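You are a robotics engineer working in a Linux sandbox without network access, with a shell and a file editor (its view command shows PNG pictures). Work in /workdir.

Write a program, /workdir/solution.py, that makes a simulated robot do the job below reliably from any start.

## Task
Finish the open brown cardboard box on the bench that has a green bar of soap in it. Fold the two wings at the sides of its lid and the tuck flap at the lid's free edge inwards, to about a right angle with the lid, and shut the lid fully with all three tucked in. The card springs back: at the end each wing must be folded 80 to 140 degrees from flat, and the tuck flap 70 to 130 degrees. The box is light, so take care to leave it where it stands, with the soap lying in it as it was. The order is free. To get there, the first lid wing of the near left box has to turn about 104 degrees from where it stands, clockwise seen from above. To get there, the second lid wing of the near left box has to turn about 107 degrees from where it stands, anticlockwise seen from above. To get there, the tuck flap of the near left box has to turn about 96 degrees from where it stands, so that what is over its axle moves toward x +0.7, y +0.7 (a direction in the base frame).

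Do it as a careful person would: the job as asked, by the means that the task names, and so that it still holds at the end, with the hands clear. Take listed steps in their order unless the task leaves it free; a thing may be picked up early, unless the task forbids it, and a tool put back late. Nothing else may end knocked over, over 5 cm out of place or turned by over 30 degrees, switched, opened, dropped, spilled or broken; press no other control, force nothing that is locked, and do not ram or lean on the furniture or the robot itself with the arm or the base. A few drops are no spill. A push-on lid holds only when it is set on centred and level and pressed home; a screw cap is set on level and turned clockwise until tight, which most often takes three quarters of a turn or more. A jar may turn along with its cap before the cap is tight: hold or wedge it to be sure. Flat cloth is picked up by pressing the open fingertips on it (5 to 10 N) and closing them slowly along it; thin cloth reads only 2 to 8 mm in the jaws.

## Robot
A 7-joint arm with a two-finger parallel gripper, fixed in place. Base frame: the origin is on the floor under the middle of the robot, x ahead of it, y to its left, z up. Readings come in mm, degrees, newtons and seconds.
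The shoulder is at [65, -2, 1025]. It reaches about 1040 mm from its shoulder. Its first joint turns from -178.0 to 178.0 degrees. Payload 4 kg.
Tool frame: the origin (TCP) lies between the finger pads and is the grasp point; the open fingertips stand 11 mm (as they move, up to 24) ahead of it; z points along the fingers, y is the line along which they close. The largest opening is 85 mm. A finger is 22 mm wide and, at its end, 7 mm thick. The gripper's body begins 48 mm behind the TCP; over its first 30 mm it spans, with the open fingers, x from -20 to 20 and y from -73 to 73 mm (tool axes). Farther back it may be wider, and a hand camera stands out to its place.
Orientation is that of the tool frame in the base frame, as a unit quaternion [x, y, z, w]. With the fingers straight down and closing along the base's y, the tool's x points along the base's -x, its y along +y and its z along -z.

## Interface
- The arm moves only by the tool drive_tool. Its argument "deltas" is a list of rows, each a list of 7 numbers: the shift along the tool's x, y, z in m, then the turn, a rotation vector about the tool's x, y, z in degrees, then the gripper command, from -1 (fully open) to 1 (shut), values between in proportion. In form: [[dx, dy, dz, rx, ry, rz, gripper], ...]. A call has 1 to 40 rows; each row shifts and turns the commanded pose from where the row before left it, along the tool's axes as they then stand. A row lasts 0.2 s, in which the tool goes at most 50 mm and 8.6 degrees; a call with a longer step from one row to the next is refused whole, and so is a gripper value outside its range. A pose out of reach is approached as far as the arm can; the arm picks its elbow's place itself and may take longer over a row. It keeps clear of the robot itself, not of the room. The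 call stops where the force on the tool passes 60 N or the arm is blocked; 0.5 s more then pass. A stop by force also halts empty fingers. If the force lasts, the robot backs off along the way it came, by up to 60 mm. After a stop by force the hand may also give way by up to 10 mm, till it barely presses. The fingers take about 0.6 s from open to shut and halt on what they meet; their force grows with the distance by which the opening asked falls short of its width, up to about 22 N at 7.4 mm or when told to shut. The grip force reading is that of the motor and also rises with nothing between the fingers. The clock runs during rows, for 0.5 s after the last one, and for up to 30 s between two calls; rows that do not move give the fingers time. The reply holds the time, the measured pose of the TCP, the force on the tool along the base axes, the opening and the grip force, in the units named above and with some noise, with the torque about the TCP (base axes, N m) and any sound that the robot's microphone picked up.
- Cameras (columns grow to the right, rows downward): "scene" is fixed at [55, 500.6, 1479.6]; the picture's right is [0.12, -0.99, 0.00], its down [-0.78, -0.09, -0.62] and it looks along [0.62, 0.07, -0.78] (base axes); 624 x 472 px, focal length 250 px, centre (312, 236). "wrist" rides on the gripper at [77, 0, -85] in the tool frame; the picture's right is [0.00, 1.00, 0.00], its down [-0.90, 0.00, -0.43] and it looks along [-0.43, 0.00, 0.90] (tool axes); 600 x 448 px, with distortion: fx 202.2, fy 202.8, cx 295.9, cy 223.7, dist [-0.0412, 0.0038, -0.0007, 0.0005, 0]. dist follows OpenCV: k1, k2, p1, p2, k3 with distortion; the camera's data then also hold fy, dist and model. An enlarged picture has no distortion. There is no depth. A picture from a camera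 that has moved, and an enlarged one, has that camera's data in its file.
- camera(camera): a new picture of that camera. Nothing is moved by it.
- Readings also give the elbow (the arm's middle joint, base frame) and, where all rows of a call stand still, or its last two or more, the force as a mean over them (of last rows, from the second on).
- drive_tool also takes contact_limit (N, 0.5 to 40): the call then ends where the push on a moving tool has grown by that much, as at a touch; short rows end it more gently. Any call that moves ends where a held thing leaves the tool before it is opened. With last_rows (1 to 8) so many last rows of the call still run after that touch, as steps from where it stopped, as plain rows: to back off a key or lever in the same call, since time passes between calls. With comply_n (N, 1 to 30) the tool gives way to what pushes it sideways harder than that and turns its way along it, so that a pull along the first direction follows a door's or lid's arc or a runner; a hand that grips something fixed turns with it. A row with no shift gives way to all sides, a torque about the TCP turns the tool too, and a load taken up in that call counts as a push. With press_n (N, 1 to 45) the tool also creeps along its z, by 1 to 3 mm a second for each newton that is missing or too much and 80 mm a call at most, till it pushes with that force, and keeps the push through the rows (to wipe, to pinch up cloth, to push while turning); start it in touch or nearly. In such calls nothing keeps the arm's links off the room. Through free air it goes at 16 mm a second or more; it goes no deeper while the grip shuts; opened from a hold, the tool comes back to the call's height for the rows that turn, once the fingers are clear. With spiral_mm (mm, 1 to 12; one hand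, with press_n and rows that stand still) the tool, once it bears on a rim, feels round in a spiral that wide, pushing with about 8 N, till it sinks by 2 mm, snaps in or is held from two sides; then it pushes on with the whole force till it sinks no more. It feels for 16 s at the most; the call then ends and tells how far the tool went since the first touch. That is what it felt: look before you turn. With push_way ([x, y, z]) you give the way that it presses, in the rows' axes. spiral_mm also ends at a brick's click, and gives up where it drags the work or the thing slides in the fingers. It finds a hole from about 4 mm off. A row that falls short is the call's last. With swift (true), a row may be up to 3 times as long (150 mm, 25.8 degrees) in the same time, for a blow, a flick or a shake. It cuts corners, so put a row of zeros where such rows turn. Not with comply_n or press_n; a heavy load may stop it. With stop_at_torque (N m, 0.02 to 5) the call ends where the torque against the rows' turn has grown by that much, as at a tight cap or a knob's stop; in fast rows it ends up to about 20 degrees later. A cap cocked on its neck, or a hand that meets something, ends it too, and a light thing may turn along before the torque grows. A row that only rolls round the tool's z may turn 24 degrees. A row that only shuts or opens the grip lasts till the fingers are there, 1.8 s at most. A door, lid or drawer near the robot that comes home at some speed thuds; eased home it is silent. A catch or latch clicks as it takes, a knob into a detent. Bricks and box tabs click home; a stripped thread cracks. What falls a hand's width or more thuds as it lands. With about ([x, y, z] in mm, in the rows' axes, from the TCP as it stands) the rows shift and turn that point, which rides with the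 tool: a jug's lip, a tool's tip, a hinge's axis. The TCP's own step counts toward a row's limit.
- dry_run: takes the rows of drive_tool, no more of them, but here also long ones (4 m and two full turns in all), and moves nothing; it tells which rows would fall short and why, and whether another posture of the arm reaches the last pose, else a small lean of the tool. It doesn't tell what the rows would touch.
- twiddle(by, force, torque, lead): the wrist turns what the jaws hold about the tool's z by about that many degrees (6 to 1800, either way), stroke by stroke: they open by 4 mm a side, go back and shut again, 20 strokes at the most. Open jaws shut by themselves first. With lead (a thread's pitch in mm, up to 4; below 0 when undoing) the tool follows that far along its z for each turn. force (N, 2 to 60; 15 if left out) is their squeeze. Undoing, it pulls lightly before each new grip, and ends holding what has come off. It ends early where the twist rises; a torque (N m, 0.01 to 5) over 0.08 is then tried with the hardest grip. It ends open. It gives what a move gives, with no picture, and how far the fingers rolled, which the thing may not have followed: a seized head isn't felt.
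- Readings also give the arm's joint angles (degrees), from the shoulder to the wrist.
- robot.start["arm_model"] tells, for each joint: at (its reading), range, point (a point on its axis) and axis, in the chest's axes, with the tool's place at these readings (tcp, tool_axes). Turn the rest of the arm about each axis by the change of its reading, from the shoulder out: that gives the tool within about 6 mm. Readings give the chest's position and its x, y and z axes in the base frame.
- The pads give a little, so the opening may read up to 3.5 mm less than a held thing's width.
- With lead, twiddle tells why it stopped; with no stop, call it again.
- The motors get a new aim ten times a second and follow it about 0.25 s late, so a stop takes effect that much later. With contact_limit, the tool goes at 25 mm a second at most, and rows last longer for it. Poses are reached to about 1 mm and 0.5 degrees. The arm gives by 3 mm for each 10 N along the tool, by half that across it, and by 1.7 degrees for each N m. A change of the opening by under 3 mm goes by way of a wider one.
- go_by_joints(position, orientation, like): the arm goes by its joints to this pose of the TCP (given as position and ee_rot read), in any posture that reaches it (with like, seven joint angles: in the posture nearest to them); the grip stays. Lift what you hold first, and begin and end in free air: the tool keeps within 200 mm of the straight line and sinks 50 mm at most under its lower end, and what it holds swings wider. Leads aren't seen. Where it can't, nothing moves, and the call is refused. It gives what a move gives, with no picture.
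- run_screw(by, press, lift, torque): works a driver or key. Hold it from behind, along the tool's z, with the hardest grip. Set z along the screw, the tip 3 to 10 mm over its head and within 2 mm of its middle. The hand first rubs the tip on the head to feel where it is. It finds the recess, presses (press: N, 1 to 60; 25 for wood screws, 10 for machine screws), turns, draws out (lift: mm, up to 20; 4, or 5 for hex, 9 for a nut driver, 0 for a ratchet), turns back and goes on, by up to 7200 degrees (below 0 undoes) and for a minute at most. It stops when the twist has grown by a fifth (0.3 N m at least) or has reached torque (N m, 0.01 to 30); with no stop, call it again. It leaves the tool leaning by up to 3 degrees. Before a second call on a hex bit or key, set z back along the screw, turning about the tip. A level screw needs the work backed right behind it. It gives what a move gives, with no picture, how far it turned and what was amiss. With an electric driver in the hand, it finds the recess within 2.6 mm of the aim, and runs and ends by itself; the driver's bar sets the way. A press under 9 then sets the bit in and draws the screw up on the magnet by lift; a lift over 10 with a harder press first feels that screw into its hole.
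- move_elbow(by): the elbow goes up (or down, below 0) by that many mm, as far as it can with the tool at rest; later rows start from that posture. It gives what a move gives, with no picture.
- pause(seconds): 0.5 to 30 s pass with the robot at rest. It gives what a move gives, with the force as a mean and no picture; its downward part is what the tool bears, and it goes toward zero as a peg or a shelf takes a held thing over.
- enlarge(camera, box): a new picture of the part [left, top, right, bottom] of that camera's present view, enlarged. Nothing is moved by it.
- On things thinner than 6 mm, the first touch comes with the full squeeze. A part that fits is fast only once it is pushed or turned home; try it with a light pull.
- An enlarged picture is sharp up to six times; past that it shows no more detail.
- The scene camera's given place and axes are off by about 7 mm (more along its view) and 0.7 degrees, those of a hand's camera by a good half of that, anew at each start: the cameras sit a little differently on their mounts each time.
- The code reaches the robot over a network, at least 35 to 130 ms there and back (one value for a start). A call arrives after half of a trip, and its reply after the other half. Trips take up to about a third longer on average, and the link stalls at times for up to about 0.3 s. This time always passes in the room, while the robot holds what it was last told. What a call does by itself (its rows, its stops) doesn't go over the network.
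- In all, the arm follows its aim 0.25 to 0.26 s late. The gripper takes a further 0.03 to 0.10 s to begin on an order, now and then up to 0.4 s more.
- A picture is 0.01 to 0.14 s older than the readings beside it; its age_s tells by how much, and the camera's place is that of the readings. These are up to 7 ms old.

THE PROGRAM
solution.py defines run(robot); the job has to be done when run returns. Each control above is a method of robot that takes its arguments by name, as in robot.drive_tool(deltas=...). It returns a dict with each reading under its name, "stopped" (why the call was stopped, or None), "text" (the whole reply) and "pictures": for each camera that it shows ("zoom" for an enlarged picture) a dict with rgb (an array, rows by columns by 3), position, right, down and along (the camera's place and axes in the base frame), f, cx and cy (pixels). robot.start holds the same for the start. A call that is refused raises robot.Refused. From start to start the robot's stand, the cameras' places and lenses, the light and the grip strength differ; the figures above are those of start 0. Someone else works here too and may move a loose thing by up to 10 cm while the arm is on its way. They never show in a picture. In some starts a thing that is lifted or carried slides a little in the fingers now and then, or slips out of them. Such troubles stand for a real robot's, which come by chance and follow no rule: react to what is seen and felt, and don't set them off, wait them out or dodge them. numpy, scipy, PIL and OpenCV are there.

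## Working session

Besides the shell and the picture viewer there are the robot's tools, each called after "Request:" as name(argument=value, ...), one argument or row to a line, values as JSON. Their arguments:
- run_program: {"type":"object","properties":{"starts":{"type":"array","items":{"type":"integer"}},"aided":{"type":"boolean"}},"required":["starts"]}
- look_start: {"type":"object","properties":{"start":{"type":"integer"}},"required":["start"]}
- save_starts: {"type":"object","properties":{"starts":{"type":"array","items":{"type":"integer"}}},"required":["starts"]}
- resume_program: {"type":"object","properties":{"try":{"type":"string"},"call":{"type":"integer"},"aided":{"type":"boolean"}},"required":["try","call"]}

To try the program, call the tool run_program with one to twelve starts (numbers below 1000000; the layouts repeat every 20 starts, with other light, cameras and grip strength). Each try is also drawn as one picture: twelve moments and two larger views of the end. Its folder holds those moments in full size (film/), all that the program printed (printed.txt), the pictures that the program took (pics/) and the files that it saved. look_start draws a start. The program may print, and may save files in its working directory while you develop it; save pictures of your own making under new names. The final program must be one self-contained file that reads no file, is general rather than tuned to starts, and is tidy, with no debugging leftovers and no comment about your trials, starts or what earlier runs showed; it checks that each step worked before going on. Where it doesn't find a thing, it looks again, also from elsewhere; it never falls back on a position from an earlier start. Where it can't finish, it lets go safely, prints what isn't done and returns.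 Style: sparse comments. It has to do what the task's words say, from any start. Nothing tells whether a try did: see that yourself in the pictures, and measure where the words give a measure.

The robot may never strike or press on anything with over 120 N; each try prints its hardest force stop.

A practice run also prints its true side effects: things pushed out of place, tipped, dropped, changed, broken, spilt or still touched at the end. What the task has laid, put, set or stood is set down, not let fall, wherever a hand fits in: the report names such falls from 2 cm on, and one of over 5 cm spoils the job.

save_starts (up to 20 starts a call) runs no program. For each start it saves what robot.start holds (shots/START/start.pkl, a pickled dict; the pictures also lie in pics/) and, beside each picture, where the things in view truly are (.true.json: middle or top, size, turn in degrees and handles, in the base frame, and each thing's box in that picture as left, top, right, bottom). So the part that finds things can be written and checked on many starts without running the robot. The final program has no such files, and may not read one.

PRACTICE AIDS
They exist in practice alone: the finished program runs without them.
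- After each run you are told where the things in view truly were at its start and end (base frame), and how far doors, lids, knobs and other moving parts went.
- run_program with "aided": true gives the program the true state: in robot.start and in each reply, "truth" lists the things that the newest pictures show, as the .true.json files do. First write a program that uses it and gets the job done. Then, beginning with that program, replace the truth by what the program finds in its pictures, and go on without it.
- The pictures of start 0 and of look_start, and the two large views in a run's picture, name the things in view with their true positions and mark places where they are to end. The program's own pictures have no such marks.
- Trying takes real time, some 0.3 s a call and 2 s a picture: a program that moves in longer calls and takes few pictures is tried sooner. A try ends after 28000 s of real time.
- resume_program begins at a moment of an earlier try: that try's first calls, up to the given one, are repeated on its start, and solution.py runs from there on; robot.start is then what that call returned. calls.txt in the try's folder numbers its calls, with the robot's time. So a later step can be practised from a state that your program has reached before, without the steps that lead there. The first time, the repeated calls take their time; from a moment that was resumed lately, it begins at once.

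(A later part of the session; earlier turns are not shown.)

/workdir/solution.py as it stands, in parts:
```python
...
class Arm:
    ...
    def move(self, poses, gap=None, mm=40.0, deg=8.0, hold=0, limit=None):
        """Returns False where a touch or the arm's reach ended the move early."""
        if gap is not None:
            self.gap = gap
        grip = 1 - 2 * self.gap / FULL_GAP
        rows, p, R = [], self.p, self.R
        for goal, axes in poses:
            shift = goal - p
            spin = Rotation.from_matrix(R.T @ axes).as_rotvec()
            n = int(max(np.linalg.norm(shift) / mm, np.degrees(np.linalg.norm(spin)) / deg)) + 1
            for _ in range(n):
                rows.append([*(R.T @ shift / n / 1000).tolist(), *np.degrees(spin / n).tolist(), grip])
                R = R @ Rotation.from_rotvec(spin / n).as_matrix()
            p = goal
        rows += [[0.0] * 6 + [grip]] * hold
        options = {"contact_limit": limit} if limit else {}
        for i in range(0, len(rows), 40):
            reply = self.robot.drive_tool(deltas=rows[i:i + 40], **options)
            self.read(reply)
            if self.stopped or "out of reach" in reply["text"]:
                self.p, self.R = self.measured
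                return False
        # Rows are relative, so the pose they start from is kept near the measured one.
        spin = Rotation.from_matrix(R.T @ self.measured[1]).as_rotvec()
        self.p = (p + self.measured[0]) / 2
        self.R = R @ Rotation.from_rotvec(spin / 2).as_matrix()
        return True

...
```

View /workdir/dev/final_montage.png

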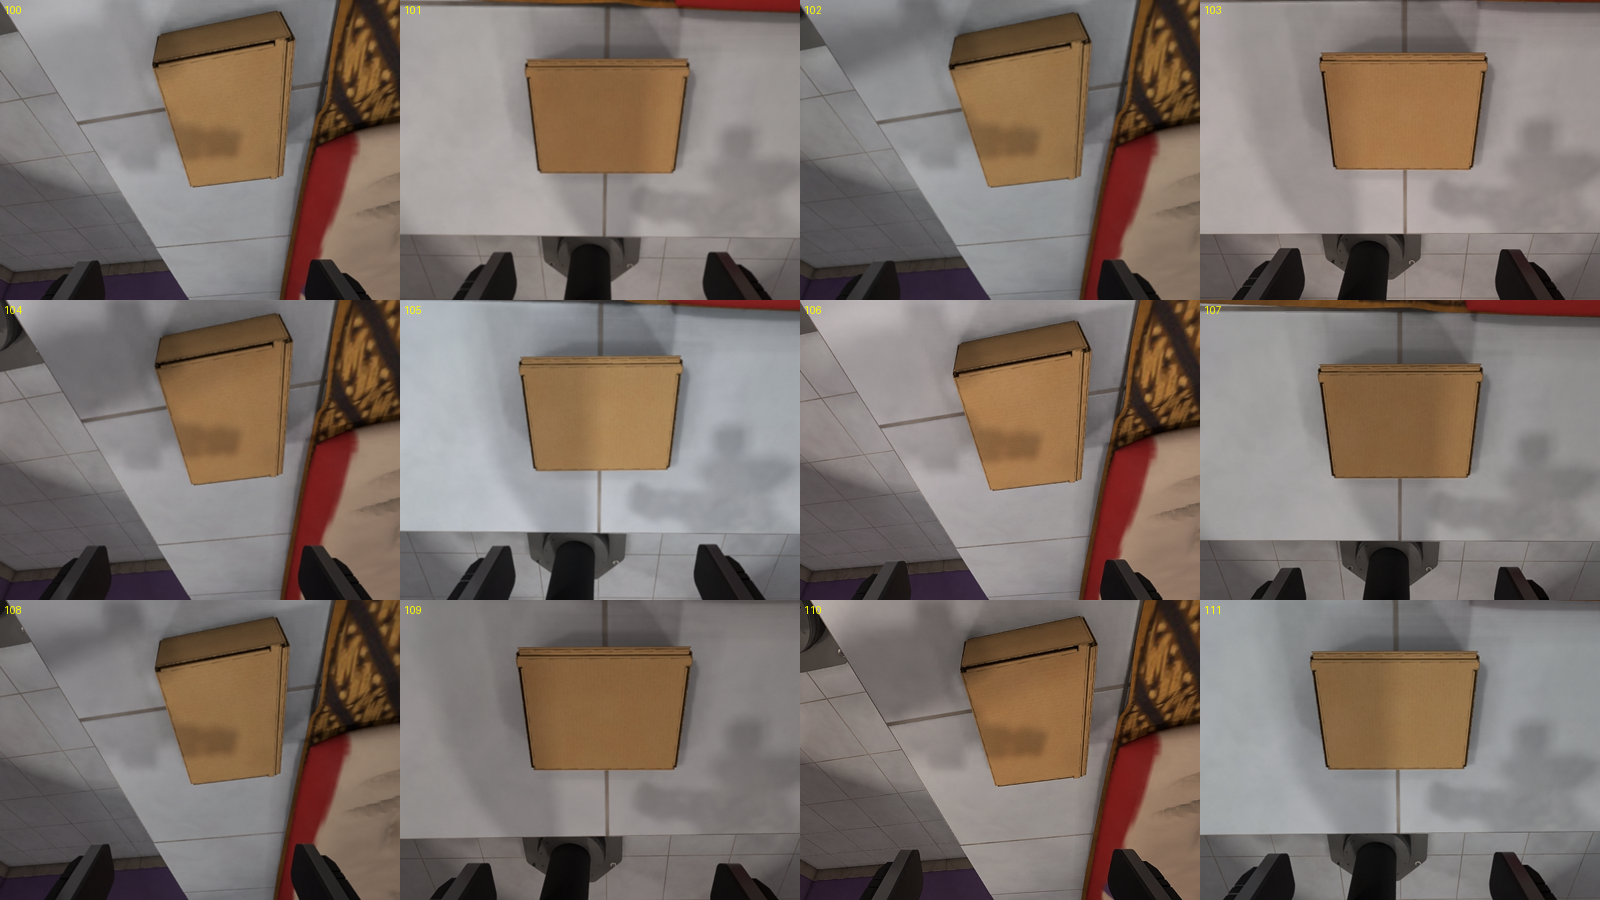

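Request:
run_program(
  starts=[5012,7733,21094,40555,123456,300017,654318,987659,88840,45621,777002,31343],
)

```text
start 5012: the program ran to its end; ended at 194 s after 84 calls; force stops 0; side effects: none; picture: runs/016_start5012/film.png
truly, at the start (base frame, mm): first lid wing of the near left box middle [499.0, 409.0, 819.0], turned to 6.0 degrees (shut 90.0, open 0.0); second lid wing of the near left box middle [620.0, 287.0, 819.0], turned to 3.0 degrees (shut 90.0, open 0.0); tuck flap of the near left box middle [553.0, 341.0, 884.0], turned to 4.0 degrees (shut 90.0, open 0.0); lid of the near left box middle [558.0, 347.0, 823.0], turned to -8.0 degrees (shut 90.0, open -10.0); rim fold of the spare box middle [144.0, 660.0, 775.0], turned to 89.9 degrees (shut 90.0, open 0.0); tuck flap of the spare box middle [147.0, 663.0, 762.0], turned to 90.0 degrees (shut 90.0, open 0.0); first lid wing of the spare box middle [235.0, 652.0, 757.0], turned to 90.0 degrees (shut 90.0, open 0.0); first side wall of the spare box middle [231.0, 645.0, 748.0], turned to 89.1 degrees (shut 90.0, open 0.0); front wall of the spare box middle [142.0, 659.0, 748.0], turned to 89.6 degrees (shut 90.0, open 0.0); lid of the spare box middle [182.0, 699.0, 775.0], turned to 90.0 degrees (shut 90.0, open -10.0); back wall of the spare box middle [218.0, 734.0, 748.0], turned to 90.0 degrees (shut 90.0, open 0.0); second side wall of the spare box middle [129.0, 748.0, 748.0], turned to 89.1 degrees (shut 90.0, open 0.0)
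truly, at the end (base frame, mm): first lid wing of the near left box middle [550.0, 426.0, 758.0], turned to 108.6 degrees (shut 90.0, open 0.0); tuck flap of the near left box middle [631.0, 416.0, 763.0], turned to 117.1 degrees (shut 90.0, open 0.0); lid of the near left box middle [600.0, 384.0, 775.0], turned to 89.1 degrees (shut 90.0, open -10.0); rim fold of the near left box middle [637.0, 423.0, 775.0], turned to 89.9 degrees (shut 90.0, open 0.0); first side wall of the near left box middle [549.0, 436.0, 748.0], turned to 89.1 degrees (shut 90.0, open 0.0); first back ear of the near left box middle [529.0, 386.0, 748.0], turned to 93.3 degrees (shut 90.0, open 0.0); first front ear of the near left box middle [600.0, 459.0, 749.0], turned to 89.2 degrees (shut 90.0, open 0.0); back wall of the near left box middle [565.0, 348.0, 748.0], turned to 90.9 degrees (shut 90.0, open 0.0); locking flap of the near left box middle [635.0, 421.0, 748.0], turned to 89.9 degrees (shut 90.0, open 0.0); front wall of the near left box middle [639.0, 424.0, 748.0], turned to 89.4 degrees (shut 90.0, open 0.0); cardboard box middle [601.0, 386.0, 721.0], turned 46.0 degrees; second side wall of the near left box middle [654.0, 335.0, 748.0], turned to 89.1 degrees (shut 90.0, open 0.0); first side wall of the spare box middle [231.0, 645.0, 748.0], turned to 89.1 degrees (shut 90.0, open 0.0)
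truly, parts that move: first lid wing of the near left box turns from 90 (shut) to 0 (open) degrees: 6 at the start, 6 to 108.6 on the way, 108.6 at the end; second lid wing of the near left box turns from 90 (shut) to 0 (open) degrees: 3 at the start, 3 to 109.1 on the way, 109.1 at the end; tuck flap of the near left box turns from 90 (shut) to 0 (open) degrees: 4 at the start, 3.1 to 123.4 on the way, 117.1 at the end; lid of the near left box turns from 90 (shut) to -10 (open) degrees: -8 at the start, -11.7 to 89.1 on the way, 89.1 at the end; rim fold of the spare box turns from 90 (shut) to 0 (open) degrees: 89.9 at the start, 89.9 to 89.9 on the way, 89.9 at the end; tuck flap of the spare box turns from 90 (shut) to 0 (open) degrees: 90 at the start, 90 to 90 on the way, 90 at the end; first lid wing of the spare box turns from 90 (shut) to 0 (open) degrees: 90 at the start, 90 to 90 on the way, 90 at the end; first side wall of the spare box turns from 90 (shut) to 0 (open) degrees: 89.1 at the start, 89.1 to 89.1 on the way, 89.1 at the end
The box is shut, with its wings and tuck flap inside.

start 7733: the program ran to its end; ended at 193 s after 80 calls; force stops 0; side effects: none; picture: runs/016_start7733/film.png
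truly, at the start (base frame, mm): first lid wing of the near left box middle [428.0, 480.0, 819.0], turned to 6.0 degrees (shut 90.0, open 0.0); second lid wing of the near left box middle [550.0, 357.0, 819.0], turned to 3.0 degrees (shut 90.0, open 0.0); tuck flap of the near left box middle [482.0, 412.0, 884.0], turned to 4.0 degrees (shut 90.0, open 0.0); lid of the near left box middle [488.0, 417.0, 823.0], turned to -8.0 degrees (shut 90.0, open -10.0); back wall of the near left box middle [493.0, 422.0, 748.0], turned to 90.0 degrees (shut 90.0, open 0.0); second side wall of the near left box middle [581.0, 409.0, 748.0], turned to 90.5 degrees (shut 90.0, open 0.0)
truly, at the end (base frame, mm): first lid wing of the near left box middle [479.0, 497.0, 758.0], turned to 109.9 degrees (shut 90.0, open 0.0); tuck flap of the near left box middle [560.0, 487.0, 762.0], turned to 110.7 degrees (shut 90.0, open 0.0); lid of the near left box middle [528.0, 455.0, 775.0], turned to 89.1 degrees (shut 90.0, open -10.0); rim fold of the near left box middle [566.0, 493.0, 775.0], turned to 89.9 degrees (shut 90.0, open 0.0); first side wall of the near left box middle [478.0, 508.0, 748.0], turned to 89.1 degrees (shut 90.0, open 0.0); first back ear of the near left box middle [457.0, 458.0, 748.0], turned to 93.6 degrees (shut 90.0, open 0.0); first front ear of the near left box middle [529.0, 530.0, 749.0], turned to 89.1 degrees (shut 90.0, open 0.0); back wall of the near left box middle [492.0, 419.0, 748.0], turned to 91.0 degrees (shut 90.0, open 0.0); locking flap of the near left box middle [564.0, 491.0, 748.0], turned to 89.9 degrees (shut 90.0, open 0.0); front wall of the near left box middle [567.0, 494.0, 748.0], turned to 89.4 degrees (shut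 90.0, open 0.0); cardboard box middle [530.0, 456.0, 721.0], turned 45.0 degrees; second side wall of the near left box middle [581.0, 405.0, 748.0], turned to 89.1 degrees (shut 90.0, open 0.0)
truly, parts that move: first lid wing of the near left box turns from 90 (shut) to 0 (open) degrees: 6 at the start, 6 to 109.9 on the way, 109.9 at the end; second lid wing of the near left box turns from 90 (shut) to 0 (open) degrees: 3 at the start, 3 to 109.2 on the way, 109.2 at the end; tuck flap of the near left box turns from 90 (shut) to 0 (open) degrees: 4 at the start, 3.2 to 121.7 on the way, 110.7 at the end; lid of the near left box turns from 90 (shut) to -10 (open) degrees: -8 at the start, -14.1 to 89.1 on the way, 89.1 at the end; back wall of the near left box turns from 90 (shut) to 0 (open) degrees: 90 at the start, 89 to 91 on the way, 91 at the end; second side wall of the near left box turns from 90 (shut) to 0 (open) degrees: 90.5 at the start, 89.1 to 90.5 on the way, 89.1 at the end; rim fold of the near left box turns from 90 (shut) to 0 (open) degrees: 90 at the start, 89.9 to 90 on the way, 89.9 at the end; first side wall of the near left box turns from 90 (shut) to 0 (open) degrees: 90.5 at the start, 89.1 to 90.5 on the way, 89.1 at the end
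The box is shut, with its wings and tuck flap inside.

start 21094: the program ran to its end; ended at 184 s after 79 calls; force stops 0; side effects: none; picture: runs/016_start21094/film.png
truly, at the start (base frame, mm): first lid wing of the near left box middle [464.0, 445.0, 819.0], turned to 6.0 degrees (shut 90.0, open 0.0); second lid wing of the near left box middle [585.0, 322.0, 819.0], turned to 3.0 degrees (shut 90.0, open 0.0); tuck flap of the near left box middle [517.0, 376.0, 884.0], turned to 4.0 degrees (shut 90.0, open 0.0); lid of the near left box middle [523.0, 382.0, 823.0], turned to -8.0 degrees (shut 90.0, open -10.0); back wall of the near left box middle [528.0, 387.0, 748.0], turned to 90.0 degrees (shut 90.0, open 0.0); first side wall of the near left box middle [515.0, 475.0, 748.0], turned to 90.5 degrees (shut 90.0, open 0.0); bar of soap middle [566.0, 424.0, 736.0], turned -45.0 degrees; rim fold of the near left box middle [602.0, 461.0, 775.0], turned to 90.0 degrees (shut 90.0, open 0.0); cardboard box middle [566.0, 424.0, 721.0], turned 45.0 degrees; first front ear of the spare box middle [145.0, 659.0, 749.0], turned to 89.4 degrees (shut 90.0, open 0.0); first lid wing of the spare box middle [200.0, 688.0, 757.0], turned to 90.0 degrees (shut 90.0, open 0.0); first side wall of the spare box middle [196.0, 681.0, 748.0], turned to 89.1 degrees (shut 90.0, open 0.0); locking flap of the near left box middle [600.0, 459.0, 748.0], turned to 90.0 degrees (shut 90.0, open 0.0); second side wall of the near left box middle [616.0, 374.0, 748.0], turned to 90.5 degrees (shut 90.0, open 0.0); front wall of the near left box middle [603.0, 462.0, 748.0], turned to 89.6 degrees (shut 90.0, open 0.0)
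truly, at the end (base frame, mm): first lid wing of the near left box middle [513.0, 465.0, 758.0], turned to 109.6 degrees (shut 90.0, open 0.0); tuck flap of the near left box middle [594.0, 454.0, 762.0], turned to 111.4 degrees (shut 90.0, open 0.0); lid of the near left box middle [561.0, 422.0, 775.0], turned to 89.1 degrees (shut 90.0, open -10.0); rim fold of the near left box middle [600.0, 459.0, 775.0], turned to 89.9 degrees (shut 90.0, open 0.0); first side wall of the near left box middle [512.0, 475.0, 748.0], turned to 89.1 degrees (shut 90.0, open 0.0); first back ear of the near left box middle [491.0, 425.0, 748.0], turned to 93.2 degrees (shut 90.0, open 0.0); first front ear of the near left box middle [563.0, 496.0, 749.0], turned to 89.2 degrees (shut 90.0, open 0.0); back wall of the near left box middle [525.0, 386.0, 748.0], turned to 91.0 degrees (shut 90.0, open 0.0); locking flap of the near left box middle [598.0, 458.0, 748.0], turned to 89.9 degrees (shut 90.0, open 0.0); front wall of the near left box middle [601.0, 461.0, 748.0], turned to 89.5 degrees (shut 90.0, open 0.0); cardboard box middle [563.0, 423.0, 721.0], turned 45.0 degrees; second side wall of the near left box middle [614.0, 372.0, 748.0], turned to 89.1 degrees (shut 90.0, open 0.0); first side wall of the spare box middle [196.0, 681.0, 748.0], turned to 89.1 degrees (shut 90.0, open 0.0)
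truly, parts that move: first lid wing of the near left box turns from 90 (shut) to 0 (open) degrees: 6 at the start, 6 to 109.6 on the way, 109.6 at the end; second lid wing of the near left box turns from 90 (shut) to 0 (open) degrees: 3 at the start, 3 to 109.4 on the way, 109.4 at the end; tuck flap of the near left box turns from 90 (shut) to 0 (open) degrees: 4 at the start, 2.6 to 122.3 on the way, 111.4 at the end; lid of the near left box turns from 90 (shut) to -10 (open) degrees: -8 at the start, -12.4 to 89.1 on the way, 89.1 at the end; back wall of the near left box turns from 90 (shut) to 0 (open) degrees: 90 at the start, 88.3 to 91 on the way, 91 at the end; first side wall of the near left box turns from 90 (shut) to 0 (open) degrees: 90.5 at the start, 89.1 to 90.5 on the way, 89.1 at the end; rim fold of the near left box turns from 90 (shut) to 0 (open) degrees: 90 at the start, 89.9 to 90 on the way, 89.9 at the end; first front ear of the spare box turns from 90 (shut) to 0 (open) degrees: 89.4 at the start, 89.4 to 89.4 on the way, 89.4 at the end
The box is shut, with its wings and tuck flap inside.

start 40555: the program ran to its end; ended at 184 s after 79 calls; force stops 0; side effects: none; picture: runs/016_start40555/film.png
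truly, at the start (base frame, mm): first lid wing of the near left box middle [464.0, 445.0, 819.0], turned to 6.0 degrees (shut 90.0, open 0.0); second lid wing of the near left box middle [585.0, 322.0, 819.0], turned to 3.0 degrees (shut 90.0, open 0.0); tuck flap of the near left box middle [517.0, 376.0, 884.0], turned to 4.0 degrees (shut 90.0, open 0.0); lid of the near left box middle [523.0, 382.0, 823.0], turned to -8.0 degrees (shut 90.0, open -10.0); rim fold of the spare box middle [108.0, 696.0, 775.0], turned to 89.9 degrees (shut 90.0, open 0.0); first lid wing of the spare box middle [200.0, 688.0, 757.0], turned to 90.0 degrees (shut 90.0, open 0.0); first side wall of the spare box middle [196.0, 681.0, 748.0], turned to 89.1 degrees (shut 90.0, open 0.0); tuck flap of the spare box middle [112.0, 699.0, 762.0], turned to 90.0 degrees (shut 90.0, open 0.0); front wall of the spare box middle [107.0, 694.0, 748.0], turned to 89.6 degrees (shut 90.0, open 0.0); lid of the spare box middle [147.0, 734.0, 775.0], turned to 90.0 degrees (shut 90.0, open -10.0)
truly, at the end (base frame, mm): first lid wing of the near left box middle [515.0, 464.0, 758.0], turned to 114.6 degrees (shut 90.0, open 0.0); tuck flap of the near left box middle [595.0, 453.0, 762.0], turned to 111.9 degrees (shut 90.0, open 0.0); lid of the near left box middle [562.0, 422.0, 775.0], turned to 89.1 degrees (shut 90.0, open -10.0); rim fold of the near left box middle [601.0, 459.0, 775.0], turned to 89.9 degrees (shut 90.0, open 0.0); first side wall of the near left box middle [513.0, 475.0, 748.0], turned to 89.1 degrees (shut 90.0, open 0.0); first back ear of the near left box middle [491.0, 425.0, 748.0], turned to 92.6 degrees (shut 90.0, open 0.0); first front ear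 of the near left box middle [564.0, 496.0, 749.0], turned to 89.2 degrees (shut 90.0, open 0.0); back wall of the near left box middle [526.0, 386.0, 748.0], turned to 90.9 degrees (shut 90.0, open 0.0); locking flap of the near left box middle [599.0, 457.0, 748.0], turned to 89.9 degrees (shut 90.0, open 0.0); front wall of the near left box middle [602.0, 461.0, 748.0], turned to 89.5 degrees (shut 90.0, open 0.0); cardboard box middle [564.0, 423.0, 721.0], turned 44.0 degrees; second side wall of the near left box middle [615.0, 371.0, 748.0], turned to 89.1 degrees (shut 90.0, open 0.0)
truly, parts that move: first lid wing of the near left box turns from 90 (shut) to 0 (open) degrees: 6 at the start, 6 to 114.6 on the way, 114.6 at the end; second lid wing of the near left box turns from 90 (shut) to 0 (open) degrees: 3 at the start, 3 to 110.1 on the way, 110.1 at the end; tuck flap of the near left box turns from 90 (shut) to 0 (open) degrees: 4 at the start, 2.4 to 120.8 on the way, 111.9 at the end; lid of the near left box turns from 90 (shut) to -10 (open) degrees: -8 at the start, -14.8 to 89.1 on the way, 89.1 at the end; rim fold of the spare box turns from 90 (shut) to 0 (open) degrees: 89.9 at the start, 89.9 to 89.9 on the way, 89.9 at the end; first lid wing of the spare box turns from 90 (shut) to 0 (open) degrees: 90 at the start, 90 to 90 on the way, 90 at the end; first side wall of the spare box turns from 90 (shut) to 0 (open) degrees: 89.1 at the start, 89.1 to 89.1 on the way, 89.1 at the end; tuck flap of the spare box turns from 90 (shut) to 0 (open) degrees: 90 at the start, 90 to 90 on the way, 90 at the end
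The box is shut, with its wings and tuck flap inside.

start 123456: the program ran to its end; ended at 188 s after 79 calls; force stops 0; side effects: none; picture: runs/016_start123456/film.png
truly, at the start (base frame, mm): first lid wing of the near left box middle [464.0, 445.0, 819.0], turned to 6.0 degrees (shut 90.0, open 0.0); second lid wing of the near left box middle [585.0, 322.0, 819.0], turned to 3.0 degrees (shut 90.0, open 0.0); tuck flap of the near left box middle [518.0, 376.0, 884.0], turned to 4.0 degrees (shut 90.0, open 0.0); lid of the near left box middle [523.0, 382.0, 823.0], turned to -8.0 degrees (shut 90.0, open -10.0); rim fold of the spare box middle [109.0, 695.0, 775.0], turned to 89.9 degrees (shut 90.0, open 0.0); tuck flap of the spare box middle [112.0, 699.0, 762.0], turned to 90.0 degrees (shut 90.0, open 0.0); first lid wing of the spare box middle [200.0, 687.0, 757.0], turned to 90.0 degrees (shut 90.0, open 0.0); first side wall of the spare box middle [196.0, 680.0, 748.0], turned to 89.1 degrees (shut 90.0, open 0.0); front wall of the spare box middle [107.0, 694.0, 748.0], turned to 89.6 degrees (shut 90.0, open 0.0); lid of the spare box middle [147.0, 734.0, 775.0], turned to 90.0 degrees (shut 90.0, open -10.0)
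truly, at the end (base frame, mm): first lid wing of the near left box middle [515.0, 463.0, 758.0], turned to 110.5 degrees (shut 90.0, open 0.0); tuck flap of the near left box middle [595.0, 452.0, 763.0], turned to 119.4 degrees (shut 90.0, open 0.0); lid of the near left box middle [564.0, 421.0, 775.0], turned to 89.1 degrees (shut 90.0, open -10.0); rim fold of the near left box middle [602.0, 460.0, 775.0], turned to 89.9 degrees (shut 90.0, open 0.0); first side wall of the near left box middle [514.0, 474.0, 748.0], turned to 89.1 degrees (shut 90.0, open 0.0); first back ear of the near left box middle [493.0, 424.0, 748.0], turned to 93.0 degrees (shut 90.0, open 0.0); first front ear of the near left box middle [565.0, 496.0, 749.0], turned to 89.2 degrees (shut 90.0, open 0.0); back wall of the near left box middle [529.0, 385.0, 748.0], turned to 90.9 degrees (shut 90.0, open 0.0); locking flap of the near left box middle [600.0, 458.0, 748.0], turned to 89.9 degrees (shut 90.0, open 0.0); front wall of the near left box middle [603.0, 461.0, 748.0], turned to 89.5 degrees (shut 90.0, open 0.0); cardboard box middle [566.0, 423.0, 721.0], turned 46.0 degrees; second side wall of the near left box middle [617.0, 372.0, 748.0], turned to 89.1 degrees (shut 90.0, open 0.0); first side wall of the spare box middle [196.0, 680.0, 748.0], turned to 89.1 degrees (shut 90.0, open 0.0)
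truly, parts that move: first lid wing of the near left box turns from 90 (shut) to 0 (open) degrees: 6 at the start, 6 to 110.5 on the way, 110.5 at the end; second lid wing of the near left box turns from 90 (shut) to 0 (open) degrees: 3 at the start, 3 to 110 on the way, 109.8 at the end; tuck flap of the near left box turns from 90 (shut) to 0 (open) degrees: 4 at the start, 2.5 to 128.3 on the way, 119.4 at the end; lid of the near left box turns from 90 (shut) to -10 (open) degrees: -8 at the start, -12 to 89.1 on the way, 89.1 at the end; rim fold of the spare box turns from 90 (shut) to 0 (open) degrees: 89.9 at the start, 89.9 to 89.9 on the way, 89.9 at the end; tuck flap of the spare box turns from 90 (shut) to 0 (open) degrees: 90 at the start, 90 to 90 on the way, 90 at the end; first lid wing of the spare box turns from 90 (shut) to 0 (open) degrees: 90 at the start, 90 to 90 on the way, 90 at the end; first side wall of the spare box turns from 90 (shut) to 0 (open) degrees: 89.1 at the start, 89.1 to 89.1 on the way, 89.1 at the end
The box is shut, with its wings and tuck flap inside.

start 300017: the program ran to its end; ended at 191 s after 79 calls; force stops 0; side effects: none; picture: runs/016_start300017/film.png
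truly, at the start (base frame, mm): first lid wing of the near left box middle [464.0, 445.0, 819.0], turned to 6.0 degrees (shut 90.0, open 0.0); second lid wing of the near left box middle [585.0, 322.0, 819.0], turned to 3.0 degrees (shut 90.0, open 0.0); tuck flap of the near left box middle [517.0, 376.0, 884.0], turned to 4.0 degrees (shut 90.0, open 0.0); lid of the near left box middle [523.0, 382.0, 823.0], turned to -8.0 degrees (shut 90.0, open -10.0); back wall of the near left box middle [528.0, 387.0, 748.0], turned to 90.0 degrees (shut 90.0, open 0.0); first side wall of the near left box middle [515.0, 475.0, 748.0], turned to 90.5 degrees (shut 90.0, open 0.0); bar of soap middle [566.0, 424.0, 736.0], turned -45.0 degrees; second side wall of the near left box middle [616.0, 374.0, 748.0], turned to 90.5 degrees (shut 90.0, open 0.0); rim fold of the near left box middle [602.0, 461.0, 775.0], turned to 90.0 degrees (shut 90.0, open 0.0); cardboard box middle [566.0, 424.0, 721.0], turned 45.0 degrees; locking flap of the near left box middle [600.0, 459.0, 748.0], turned to 90.0 degrees (shut 90.0, open 0.0); front wall of the near left box middle [603.0, 462.0, 748.0], turned to 89.6 degrees (shut 90.0, open 0.0)
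truly, at the end (base frame, mm): first lid wing of the near left box middle [512.0, 466.0, 758.0], turned to 110.2 degrees (shut 90.0, open 0.0); tuck flap of the near left box middle [593.0, 455.0, 762.0], turned to 106.7 degrees (shut 90.0, open 0.0); lid of the near left box middle [560.0, 422.0, 775.0], turned to 89.1 degrees (shut 90.0, open -10.0); rim fold of the near left box middle [599.0, 460.0, 775.0], turned to 89.9 degrees (shut 90.0, open 0.0); first side wall of the near left box middle [511.0, 476.0, 748.0], turned to 89.1 degrees (shut 90.0, open 0.0); first back ear of the near left box middle [490.0, 427.0, 748.0], turned to 93.0 degrees (shut 90.0, open 0.0); first front ear of the near left box middle [563.0, 497.0, 749.0], turned to 89.2 degrees (shut 90.0, open 0.0); back wall of the near left box middle [524.0, 387.0, 748.0], turned to 90.9 degrees (shut 90.0, open 0.0); locking flap of the near left box middle [597.0, 458.0, 748.0], turned to 89.9 degrees (shut 90.0, open 0.0); front wall of the near left box middle [600.0, 461.0, 748.0], turned to 89.5 degrees (shut 90.0, open 0.0); cardboard box middle [562.0, 424.0, 721.0], turned 44.0 degrees; second side wall of the near left box middle [612.0, 372.0, 748.0], turned to 89.1 degrees (shut 90.0, open 0.0)
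truly, parts that move: first lid wing of the near left box turns from 90 (shut) to 0 (open) degrees: 6 at the start, 6 to 110.2 on the way, 110.2 at the end; second lid wing of the near left box turns from 90 (shut) to 0 (open) degrees: 3 at the start, 3 to 110.7 on the way, 110.7 at the end; tuck flap of the near left box turns from 90 (shut) to 0 (open) degrees: 4 at the start, 2.7 to 117 on the way, 106.7 at the end; lid of the near left box turns from 90 (shut) to -10 (open) degrees: -8 at the start, -16.5 to 89.1 on the way, 89.1 at the end; back wall of the near left box turns from 90 (shut) to 0 (open) degrees: 90 at the start, 88.4 to 91 on the way, 90.9 at the end; first side wall of the near left box turns from 90 (shut) to 0 (open) degrees: 90.5 at the start, 89.1 to 90.5 on the way, 89.1 at the end; second side wall of the near left box turns from 90 (shut) to 0 (open) degrees: 90.5 at the start, 89.1 to 90.5 on the way, 89.1 at the end; rim fold of the near left box turns from 90 (shut) to 0 (open) degrees: 90 at the start, 89.9 to 90 on the way, 89.9 at the end
The box is shut, with its wings and tuck flap inside.

start 654318: the program ran to its end; ended at 188 s after 79 calls; force stops 0; side effects: none; picture: runs/016_start654318/film.png
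truly, at the start (base frame, mm): first lid wing of the near left box middle [464.0, 445.0, 819.0], turned to 6.0 degrees (shut 90.0, open 0.0); second lid wing of the near left box middle [585.0, 322.0, 819.0], turned to 3.0 degrees (shut 90.0, open 0.0); tuck flap of the near left box middle [517.0, 376.0, 884.0], turned to 4.0 degrees (shut 90.0, open 0.0); lid of the near left box middle [523.0, 382.0, 823.0], turned to -8.0 degrees (shut 90.0, open -10.0); back wall of the near left box middle [528.0, 387.0, 748.0], turned to 90.0 degrees (shut 90.0, open 0.0); first side wall of the near left box middle [515.0, 475.0, 748.0], turned to 90.5 degrees (shut 90.0, open 0.0)
truly, at the end (base frame, mm): first lid wing of the near left box middle [513.0, 463.0, 758.0], turned to 109.1 degrees (shut 90.0, open 0.0); tuck flap of the near left box middle [594.0, 452.0, 762.0], turned to 109.9 degrees (shut 90.0, open 0.0); lid of the near left box middle [562.0, 420.0, 775.0], turned to 89.1 degrees (shut 90.0, open -10.0); rim fold of the near left box middle [600.0, 458.0, 775.0], turned to 89.9 degrees (shut 90.0, open 0.0); first side wall of the near left box middle [512.0, 473.0, 748.0], turned to 89.1 degrees (shut 90.0, open 0.0); first back ear of the near left box middle [491.0, 424.0, 748.0], turned to 92.8 degrees (shut 90.0, open 0.0); first front ear of the near left box middle [563.0, 495.0, 749.0], turned to 89.2 degrees (shut 90.0, open 0.0); back wall of the near left box middle [526.0, 384.0, 748.0], turned to 90.9 degrees (shut 90.0, open 0.0); locking flap of the near left box middle [598.0, 456.0, 748.0], turned to 89.9 degrees (shut 90.0, open 0.0); front wall of the near left box middle [601.0, 459.0, 748.0], turned to 89.5 degrees (shut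 90.0, open 0.0); cardboard box middle [563.0, 422.0, 721.0], turned 45.0 degrees; second side wall of the near left box middle [614.0, 370.0, 748.0], turned to 89.1 degrees (shut 90.0, open 0.0)
truly, parts that move: first lid wing of the near left box turns from 90 (shut) to 0 (open) degrees: 6 at the start, 6 to 109.1 on the way, 109.1 at the end; second lid wing of the near left box turns from 90 (shut) to 0 (open) degrees: 3 at the start, 3 to 108.7 on the way, 108.7 at the end; tuck flap of the near left box turns from 90 (shut) to 0 (open) degrees: 4 at the start, 3.3 to 120.6 on the way, 109.9 at the end; lid of the near left box turns from 90 (shut) to -10 (open) degrees: -8 at the start, -13.4 to 89.1 on the way, 89.1 at the end; back wall of the near left box turns from 90 (shut) to 0 (open) degrees: 90 at the start, 88.8 to 91 on the way, 90.9 at the end; first side wall of the near left box turns from 90 (shut) to 0 (open) degrees: 90.5 at the start, 89.1 to 90.5 on the way, 89.1 at the end; rim fold of the near left box turns from 90 (shut) to 0 (open) degrees: 90 at the start, 89.9 to 90 on the way, 89.9 at the end; second side wall of the near left box turns from 90 (shut) to 0 (open) degrees: 90.5 at the start, 89.1 to 90.5 on the way, 89.1 at the end
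The box is shut, with its wings and tuck flap inside.

start 987659: the program ran to its end; ended at 189 s after 79 calls; force stops 0; side effects: none; picture: runs/016_start987659/film.png
truly, at the start (base frame, mm): first lid wing of the near left box middle [464.0, 445.0, 819.0], turned to 6.0 degrees (shut 90.0, open 0.0); second lid wing of the near left box middle [585.0, 322.0, 819.0], turned to 3.0 degrees (shut 90.0, open 0.0); tuck flap of the near left box middle [517.0, 376.0, 884.0], turned to 4.0 degrees (shut 90.0, open 0.0); lid of the near left box middle [523.0, 382.0, 823.0], turned to -8.0 degrees (shut 90.0, open -10.0); back wall of the near left box middle [528.0, 387.0, 748.0], turned to 90.0 degrees (shut 90.0, open 0.0); first side wall of the near left box middle [515.0, 475.0, 748.0], turned to 90.5 degrees (shut 90.0, open 0.0); bar of soap middle [566.0, 424.0, 736.0], turned -45.0 degrees; second side wall of the near left box middle [616.0, 374.0, 748.0], turned to 90.5 degrees (shut 90.0, open 0.0); rim fold of the near left box middle [602.0, 461.0, 775.0], turned to 90.0 degrees (shut 90.0, open 0.0); cardboard box middle [566.0, 424.0, 721.0], turned 45.0 degrees
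truly, at the end (base frame, mm): first lid wing of the near left box middle [514.0, 465.0, 758.0], turned to 111.0 degrees (shut 90.0, open 0.0); tuck flap of the near left box middle [593.0, 451.0, 763.0], turned to 119.7 degrees (shut 90.0, open 0.0); lid of the near left box middle [562.0, 421.0, 775.0], turned to 89.1 degrees (shut 90.0, open -10.0); rim fold of the near left box middle [601.0, 458.0, 775.0], turned to 89.9 degrees (shut 90.0, open 0.0); first side wall of the near left box middle [513.0, 475.0, 748.0], turned to 89.1 degrees (shut 90.0, open 0.0); first back ear of the near left box middle [491.0, 426.0, 748.0], turned to 92.3 degrees (shut 90.0, open 0.0); first front ear of the near left box middle [565.0, 496.0, 749.0], turned to 89.2 degrees (shut 90.0, open 0.0); back wall of the near left box middle [525.0, 386.0, 748.0], turned to 90.9 degrees (shut 90.0, open 0.0); locking flap of the near left box middle [599.0, 457.0, 748.0], turned to 89.9 degrees (shut 90.0, open 0.0); front wall of the near left box middle [602.0, 460.0, 748.0], turned to 89.5 degrees (shut 90.0, open 0.0); cardboard box middle [564.0, 423.0, 721.0], turned 44.0 degrees; second side wall of the near left box middle [614.0, 370.0, 748.0], turned to 89.1 degrees (shut 90.0, open 0.0); first side wall of the spare box middle [196.0, 681.0, 748.0], turned to 89.1 degrees (shut 90.0, open 0.0)
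truly, parts that move: first lid wing of the near left box turns from 90 (shut) to 0 (open) degrees: 6 at the start, 6 to 111 on the way, 111 at the end; second lid wing of the near left box turns from 90 (shut) to 0 (open) degrees: 3 at the start, 3 to 107.5 on the way, 107.5 at the end; tuck flap of the near left box turns from 90 (shut) to 0 (open) degrees: 4 at the start, 2.1 to 128.5 on the way, 119.7 at the end; lid of the near left box turns from 90 (shut) to -10 (open) degrees: -8 at the start, -12.2 to 89.1 on the way, 89.1 at the end; back wall of the near left box turns from 90 (shut) to 0 (open) degrees: 90 at the start, 87.6 to 91 on the way, 90.9 at the end; first side wall of the near left box turns from 90 (shut) to 0 (open) degrees: 90.5 at the start, 89.1 to 90.5 on the way, 89.1 at the end; second side wall of the near left box turns from 90 (shut) to 0 (open) degrees: 90.5 at the start, 89.1 to 90.5 on the way, 89.1 at the end; rim fold of the near left box turns from 90 (shut) to 0 (open) degrees: 90 at the start, 89.9 to 90 on the way, 89.9 at the end
The box is shut, with its wings and tuck flap inside.

start 88840: the program ran to its end; ended at 193 s after 80 calls; force stops 0; side effects: none; picture: runs/016_start88840/film.png
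truly, at the start (base frame, mm): first lid wing of the near left box middle [499.0, 409.0, 819.0], turned to 6.0 degrees (shut 90.0, open 0.0); second lid wing of the near left box middle [620.0, 287.0, 819.0], turned to 3.0 degrees (shut 90.0, open 0.0); tuck flap of the near left box middle [553.0, 341.0, 884.0], turned to 4.0 degrees (shut 90.0, open 0.0); lid of the near left box middle [558.0, 347.0, 823.0], turned to -8.0 degrees (shut 90.0, open -10.0); back wall of the near left box middle [563.0, 351.0, 748.0], turned to 90.0 degrees (shut 90.0, open 0.0); second side wall of the near left box middle [652.0, 338.0, 748.0], turned to 90.5 degrees (shut 90.0, open 0.0); rim fold of the near left box middle [637.0, 425.0, 775.0], turned to 90.0 degrees (shut 90.0, open 0.0); bar of soap middle [601.0, 389.0, 736.0], turned -45.0 degrees; first side wall of the near left box middle [550.0, 440.0, 748.0], turned to 90.5 degrees (shut 90.0, open 0.0); cardboard box middle [601.0, 389.0, 721.0], turned 45.0 degrees; locking flap of the near left box middle [635.0, 424.0, 748.0], turned to 90.0 degrees (shut 90.0, open 0.0); front wall of the near left box middle [639.0, 427.0, 748.0], turned to 89.6 degrees (shut 90.0, open 0.0)
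truly, at the end (base frame, mm): first lid wing of the near left box middle [548.0, 428.0, 758.0], turned to 109.9 degrees (shut 90.0, open 0.0); tuck flap of the near left box middle [629.0, 418.0, 762.0], turned to 109.2 degrees (shut 90.0, open 0.0); lid of the near left box middle [597.0, 386.0, 775.0], turned to 89.1 degrees (shut 90.0, open -10.0); rim fold of the near left box middle [634.0, 424.0, 775.0], turned to 89.9 degrees (shut 90.0, open 0.0); first side wall of the near left box middle [547.0, 439.0, 748.0], turned to 89.1 degrees (shut 90.0, open 0.0); first back ear of the near left box middle [526.0, 389.0, 748.0], turned to 92.7 degrees (shut 90.0, open 0.0); first front ear of the near left box middle [598.0, 460.0, 749.0], turned to 89.2 degrees (shut 90.0, open 0.0); back wall of the near left box middle [561.0, 350.0, 748.0], turned to 90.9 degrees (shut 90.0, open 0.0); locking flap of the near left box middle [633.0, 422.0, 748.0], turned to 89.9 degrees (shut 90.0, open 0.0); front wall of the near left box middle [636.0, 425.0, 748.0], turned to 89.5 degrees (shut 90.0, open 0.0); cardboard box middle [598.0, 387.0, 721.0], turned 45.0 degrees; second side wall of the near left box middle [650.0, 336.0, 748.0], turned to 89.1 degrees (shut 90.0, open 0.0)
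truly, parts that move: first lid wing of the near left box turns from 90 (shut) to 0 (open) degrees: 6 at the start, 6 to 109.9 on the way, 109.9 at the end; second lid wing of the near left box turns from 90 (shut) to 0 (open) degrees: 3 at the start, 3 to 108.8 on the way, 108.8 at the end; tuck flap of the near left box turns from 90 (shut) to 0 (open) degrees: 4 at the start, 2.9 to 120.3 on the way, 109.2 at the end; lid of the near left box turns from 90 (shut) to -10 (open) degrees: -8 at the start, -12 to 89.1 on the way, 89.1 at the end; back wall of the near left box turns from 90 (shut) to 0 (open) degrees: 90 at the start, 86.6 to 91 on the way, 90.9 at the end; second side wall of the near left box turns from 90 (shut) to 0 (open) degrees: 90.5 at the start, 89.1 to 90.5 on the way, 89.1 at the end; rim fold of the near left box turns from 90 (shut) to 0 (open) degrees: 90 at the start, 89.9 to 90 on the way, 89.9 at the end; first side wall of the near left box turns from 90 (shut) to 0 (open) degrees: 90.5 at the start, 89.1 to 90.5 on the way, 89.1 at the end
The box is shut, with its wings and tuck flap inside.

start 45621: the program ran to its end; ended at 189 s after 79 calls; force stops 0; side effects: none; picture: runs/016_start45621/film.png
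truly, at the start (base frame, mm): first lid wing of the near left box middle [428.0, 480.0, 819.0], turned to 6.0 degrees (shut 90.0, open 0.0); second lid wing of the near left box middle [550.0, 357.0, 819.0], turned to 3.0 degrees (shut 90.0, open 0.0); tuck flap of the near left box middle [482.0, 412.0, 884.0], turned to 4.0 degrees (shut 90.0, open 0.0); lid of the near left box middle [488.0, 417.0, 823.0], turned to -8.0 degrees (shut 90.0, open -10.0)
truly, at the end (base frame, mm): first lid wing of the near left box middle [477.0, 501.0, 758.0], turned to 109.9 degrees (shut 90.0, open 0.0); tuck flap of the near left box middle [557.0, 489.0, 762.0], turned to 113.0 degrees (shut 90.0, open 0.0); lid of the near left box middle [524.0, 458.0, 775.0], turned to 89.1 degrees (shut 90.0, open -10.0); rim fold of the near left box middle [563.0, 495.0, 775.0], turned to 89.9 degrees (shut 90.0, open 0.0); first side wall of the near left box middle [476.0, 512.0, 748.0], turned to 89.1 degrees (shut 90.0, open 0.0); first back ear of the near left box middle [454.0, 462.0, 748.0], turned to 92.5 degrees (shut 90.0, open 0.0); first front ear of the near left box middle [527.0, 532.0, 749.0], turned to 89.2 degrees (shut 90.0, open 0.0); back wall of the near left box middle [488.0, 423.0, 748.0], turned to 90.9 degrees (shut 90.0, open 0.0); locking flap of the near left box middle [561.0, 493.0, 748.0], turned to 89.9 degrees (shut 90.0, open 0.0); front wall of the near left box middle [565.0, 496.0, 748.0], turned to 89.5 degrees (shut 90.0, open 0.0); cardboard box middle [526.0, 459.0, 721.0], turned 44.0 degrees; second side wall of the near left box middle [576.0, 407.0, 748.0], turned to 89.1 degrees (shut 90.0, open 0.0)
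truly, parts that move: first lid wing of the near left box turns from 90 (shut) to 0 (open) degrees: 6 at the start, 6 to 109.9 on the way, 109.9 at the end; second lid wing of the near left box turns from 90 (shut) to 0 (open) degrees: 3 at the start, 3 to 110.7 on the way, 110.7 at the end; tuck flap of the near left box turns from 90 (shut) to 0 (open) degrees: 4 at the start, 2.7 to 123.8 on the way, 113 at the end; lid of the near left box turns from 90 (shut) to -10 (open) degrees: -8 at the start, -12.8 to 89.1 on the way, 89.1 at the end; rim fold of the near left box turns from 90 (shut) to 0 (open) degrees: 90 at the start, 89.9 to 90 on the way, 89.9 at the end; second side wall of the near left box turns from 90 (shut) to 0 (open) degrees: 90.5 at the start, 89.1 to 90.5 on the way, 89.1 at the end; locking flap of the near left box turns from 90 (shut) to 0 (open) degrees: 90 at the start, 89.9 to 90 on the way, 89.9 at the end; back wall of the near left box turns from 90 (shut) to 0 (open) degrees: 90 at the start, 88.8 to 91 on the way, 90.9 at the end
The box is shut, with its wings and tuck flap inside.

start 777002: the program ran to its end; ended at 192 s after 80 calls; force stops 0; side effects: none; picture: runs/016_start777002/film.png
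truly, at the start (base frame, mm): first lid wing of the near left box middle [464.0, 445.0, 819.0], turned to 6.0 degrees (shut 90.0, open 0.0); second lid wing of the near left box middle [585.0, 322.0, 819.0], turned to 3.0 degrees (shut 90.0, open 0.0); tuck flap of the near left box middle [517.0, 376.0, 884.0], turned to 4.0 degrees (shut 90.0, open 0.0); lid of the near left box middle [523.0, 382.0, 823.0], turned to -8.0 degrees (shut 90.0, open -10.0); first lid wing of the spare box middle [200.0, 688.0, 757.0], turned to 90.0 degrees (shut 90.0, open 0.0); first side wall of the spare box middle [196.0, 681.0, 748.0], turned to 89.1 degrees (shut 90.0, open 0.0); rim fold of the spare box middle [108.0, 696.0, 775.0], turned to 89.9 degrees (shut 90.0, open 0.0); tuck flap of the spare box middle [112.0, 699.0, 762.0], turned to 90.0 degrees (shut 90.0, open 0.0); lid of the spare box middle [147.0, 734.0, 775.0], turned to 90.0 degrees (shut 90.0, open -10.0); front wall of the spare box middle [107.0, 694.0, 748.0], turned to 89.6 degrees (shut 90.0, open 0.0); first side wall of the near left box middle [515.0, 475.0, 748.0], turned to 90.5 degrees (shut 90.0, open 0.0); back wall of the near left box middle [528.0, 387.0, 748.0], turned to 90.0 degrees (shut 90.0, open 0.0)
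truly, at the end (base frame, mm): first lid wing of the near left box middle [515.0, 464.0, 758.0], turned to 109.7 degrees (shut 90.0, open 0.0); tuck flap of the near left box middle [597.0, 455.0, 762.0], turned to 103.1 degrees (shut 90.0, open 0.0); lid of the near left box middle [563.0, 422.0, 775.0], turned to 89.1 degrees (shut 90.0, open -10.0); rim fold of the near left box middle [601.0, 460.0, 775.0], turned to 89.9 degrees (shut 90.0, open 0.0); first side wall of the near left box middle [514.0, 475.0, 748.0], turned to 89.1 degrees (shut 90.0, open 0.0); first back ear of the near left box middle [493.0, 425.0, 748.0], turned to 93.0 degrees (shut 90.0, open 0.0); first front ear of the near left box middle [565.0, 496.0, 749.0], turned to 89.2 degrees (shut 90.0, open 0.0); back wall of the near left box middle [527.0, 386.0, 748.0], turned to 90.9 degrees (shut 90.0, open 0.0); locking flap of the near left box middle [600.0, 458.0, 748.0], turned to 89.9 degrees (shut 90.0, open 0.0); front wall of the near left box middle [603.0, 461.0, 748.0], turned to 89.4 degrees (shut 90.0, open 0.0); cardboard box middle [565.0, 423.0, 721.0], turned 45.0 degrees; second side wall of the near left box middle [616.0, 372.0, 748.0], turned to 89.1 degrees (shut 90.0, open 0.0); first side wall of the spare box middle [196.0, 681.0, 748.0], turned to 89.1 degrees (shut 90.0, open 0.0)
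truly, parts that move: first lid wing of the near left box turns from 90 (shut) to 0 (open) degrees: 6 at the start, 6 to 109.7 on the way, 109.7 at the end; second lid wing of the near left box turns from 90 (shut) to 0 (open) degrees: 3 at the start, 3 to 109.8 on the way, 109.8 at the end; tuck flap of the near left box turns from 90 (shut) to 0 (open) degrees: 4 at the start, 3 to 114.2 on the way, 103.1 at the end; lid of the near left box turns from 90 (shut) to -10 (open) degrees: -8 at the start, -13.4 to 89.1 on the way, 89.1 at the end; first lid wing of the spare box turns from 90 (shut) to 0 (open) degrees: 90 at the start, 90 to 90 on the way, 90 at the end; first side wall of the spare box turns from 90 (shut) to 0 (open) degrees: 89.1 at the start, 89.1 to 89.1 on the way, 89.1 at the end; rim fold of the spare box turns from 90 (shut) to 0 (open) degrees: 89.9 at the start, 89.9 to 89.9 on the way, 89.9 at the end; tuck flap of the spare box turns from 90 (shut) to 0 (open) degrees: 90 at the start, 90 to 90 on the way, 90 at the end
The box is shut, with its wings and tuck flap inside.

start 31343: the program ran to its end; ended at 194 s after 79 calls; force stops 0; side effects: none; picture: runs/016_start31343/film.png
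truly, at the start (base frame, mm): first lid wing of the near left box middle [499.0, 409.0, 819.0], turned to 6.0 degrees (shut 90.0, open 0.0); second lid wing of the near left box middle [620.0, 287.0, 819.0], turned to 3.0 degrees (shut 90.0, open 0.0); tuck flap of the near left box middle [553.0, 341.0, 884.0], turned to 4.0 degrees (shut 90.0, open 0.0); lid of the near left box middle [558.0, 347.0, 823.0], turned to -8.0 degrees (shut 90.0, open -10.0)
truly, at the end (base frame, mm): first lid wing of the near left box middle [549.0, 428.0, 758.0], turned to 109.4 degrees (shut 90.0, open 0.0); tuck flap of the near left box middle [631.0, 419.0, 762.0], turned to 106.1 degrees (shut 90.0, open 0.0); lid of the near left box middle [598.0, 386.0, 775.0], turned to 89.1 degrees (shut 90.0, open -10.0); rim fold of the near left box middle [636.0, 424.0, 775.0], turned to 89.9 degrees (shut 90.0, open 0.0); first side wall of the near left box middle [548.0, 439.0, 748.0], turned to 89.1 degrees (shut 90.0, open 0.0); first back ear of the near left box middle [528.0, 389.0, 748.0], turned to 93.0 degrees (shut 90.0, open 0.0); first front ear of the near left box middle [599.0, 461.0, 749.0], turned to 89.1 degrees (shut 90.0, open 0.0); back wall of the near left box middle [563.0, 350.0, 748.0], turned to 90.9 degrees (shut 90.0, open 0.0); locking flap of the near left box middle [634.0, 422.0, 748.0], turned to 89.9 degrees (shut 90.0, open 0.0); front wall of the near left box middle [638.0, 425.0, 748.0], turned to 89.4 degrees (shut 90.0, open 0.0); cardboard box middle [600.0, 387.0, 721.0], turned 45.0 degrees; second side wall of the near left box middle [651.0, 336.0, 748.0], turned to 89.1 degrees (shut 90.0, open 0.0)
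truly, parts that move: first lid wing of the near left box turns from 90 (shut) to 0 (open) degrees: 6 at the start, 6 to 109.4 on the way, 109.4 at the end; second lid wing of the near left box turns from 90 (shut) to 0 (open) degrees: 3 at the start, 3 to 109.2 on the way, 109.2 at the end; tuck flap of the near left box turns from 90 (shut) to 0 (open) degrees: 4 at the start, 2.3 to 117.7 on the way, 106.1 at the end; lid of the near left box turns from 90 (shut) to -10 (open) degrees: -8 at the start, -14.9 to 89.1 on the way, 89.1 at the end; rim fold of the near left box turns from 90 (shut) to 0 (open) degrees: 90 at the start, 89.9 to 90 on the way, 89.9 at the end; second side wall of the near left box turns from 90 (shut) to 0 (open) degrees: 90.5 at the start, 89.1 to 90.5 on the way, 89.1 at the end; back wall of the near left box turns from 90 (shut) to 0 (open) degrees: 90 at the start, 88.6 to 91 on the way, 90.9 at the end; locking flap of the near left box turns from 90 (shut) to 0 (open) degrees: 90 at the start, 89.9 to 90 on the way, 89.9 at the end
The box is shut, with its wings and tuck flap inside.
```

```bash
cd /workdir && python3 - <<'EOF'
import glob
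from PIL import Image, ImageDraw
W,H=400,300
m=Image.new("RGB",(W*4,H*3))
for i,s in enumerate([5012, 7733, 21094, 40555, 123456, 300017, 654318, 987659, 88840, 45621, 777002, 31343]):
    f=sorted(glob.glob(f"runs/016_start{s}/pics/*_zoom.png"))[-2 if i%2 else -1]
    im=Image.open(f).convert("RGB").resize((W,H))
    ImageDraw.Draw(im).text((4,4),str(s),fill=(255,255,0))
    m.paste(im,((i%4)*W,(i//4)*H))
m.save("dev/final_montage2.png")
fs=sorted(glob.glob("runs/016_start5012/pics/*.png"))[:9]
m=Image.new("RGB",(W*3,H*3))
for i,f in enumerate(fs):
    im=Image.open(f).convert("RGB").resize((W,H))
    ImageDraw.Draw(im).text((4,4),f.split('/')[-1],fill=(255,255,0))
    m.paste(im,((i%3)*W,(i//3)*H))
m.save("dev/m5012.png")
EOF
cut -d' ' -f4 runs/016_start5012/calls.txt | tr '\n' ' ' | sed 's/drive_tool/d/g; s/enlarge/E/g'; echo; md5sum solution.py runs/016_start5012/solution.py; grep -n "open(\|truth\|pickle\|print(" solution.py
```

```text
camera go_by_joints camera go_by_joints E go_by_joints camera go_by_joints E d E d E d E d E d d d d d d d E d E d E d E d d d d d d d E d E d E d E d d d d d d d E d E d E d E d d d d d d move_elbow d E d E d E d E d d d d d E d E d E 
b04b8963e7ff2fdf2801df281360af5b  solution.py
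b04b8963e7ff2fdf2801df281360af5b  runs/016_start5012/solution.py
702:        print("The box is shut, with its wings and tuck flap inside.")
704:        print(f"The box is not finished: {reason}.")
```

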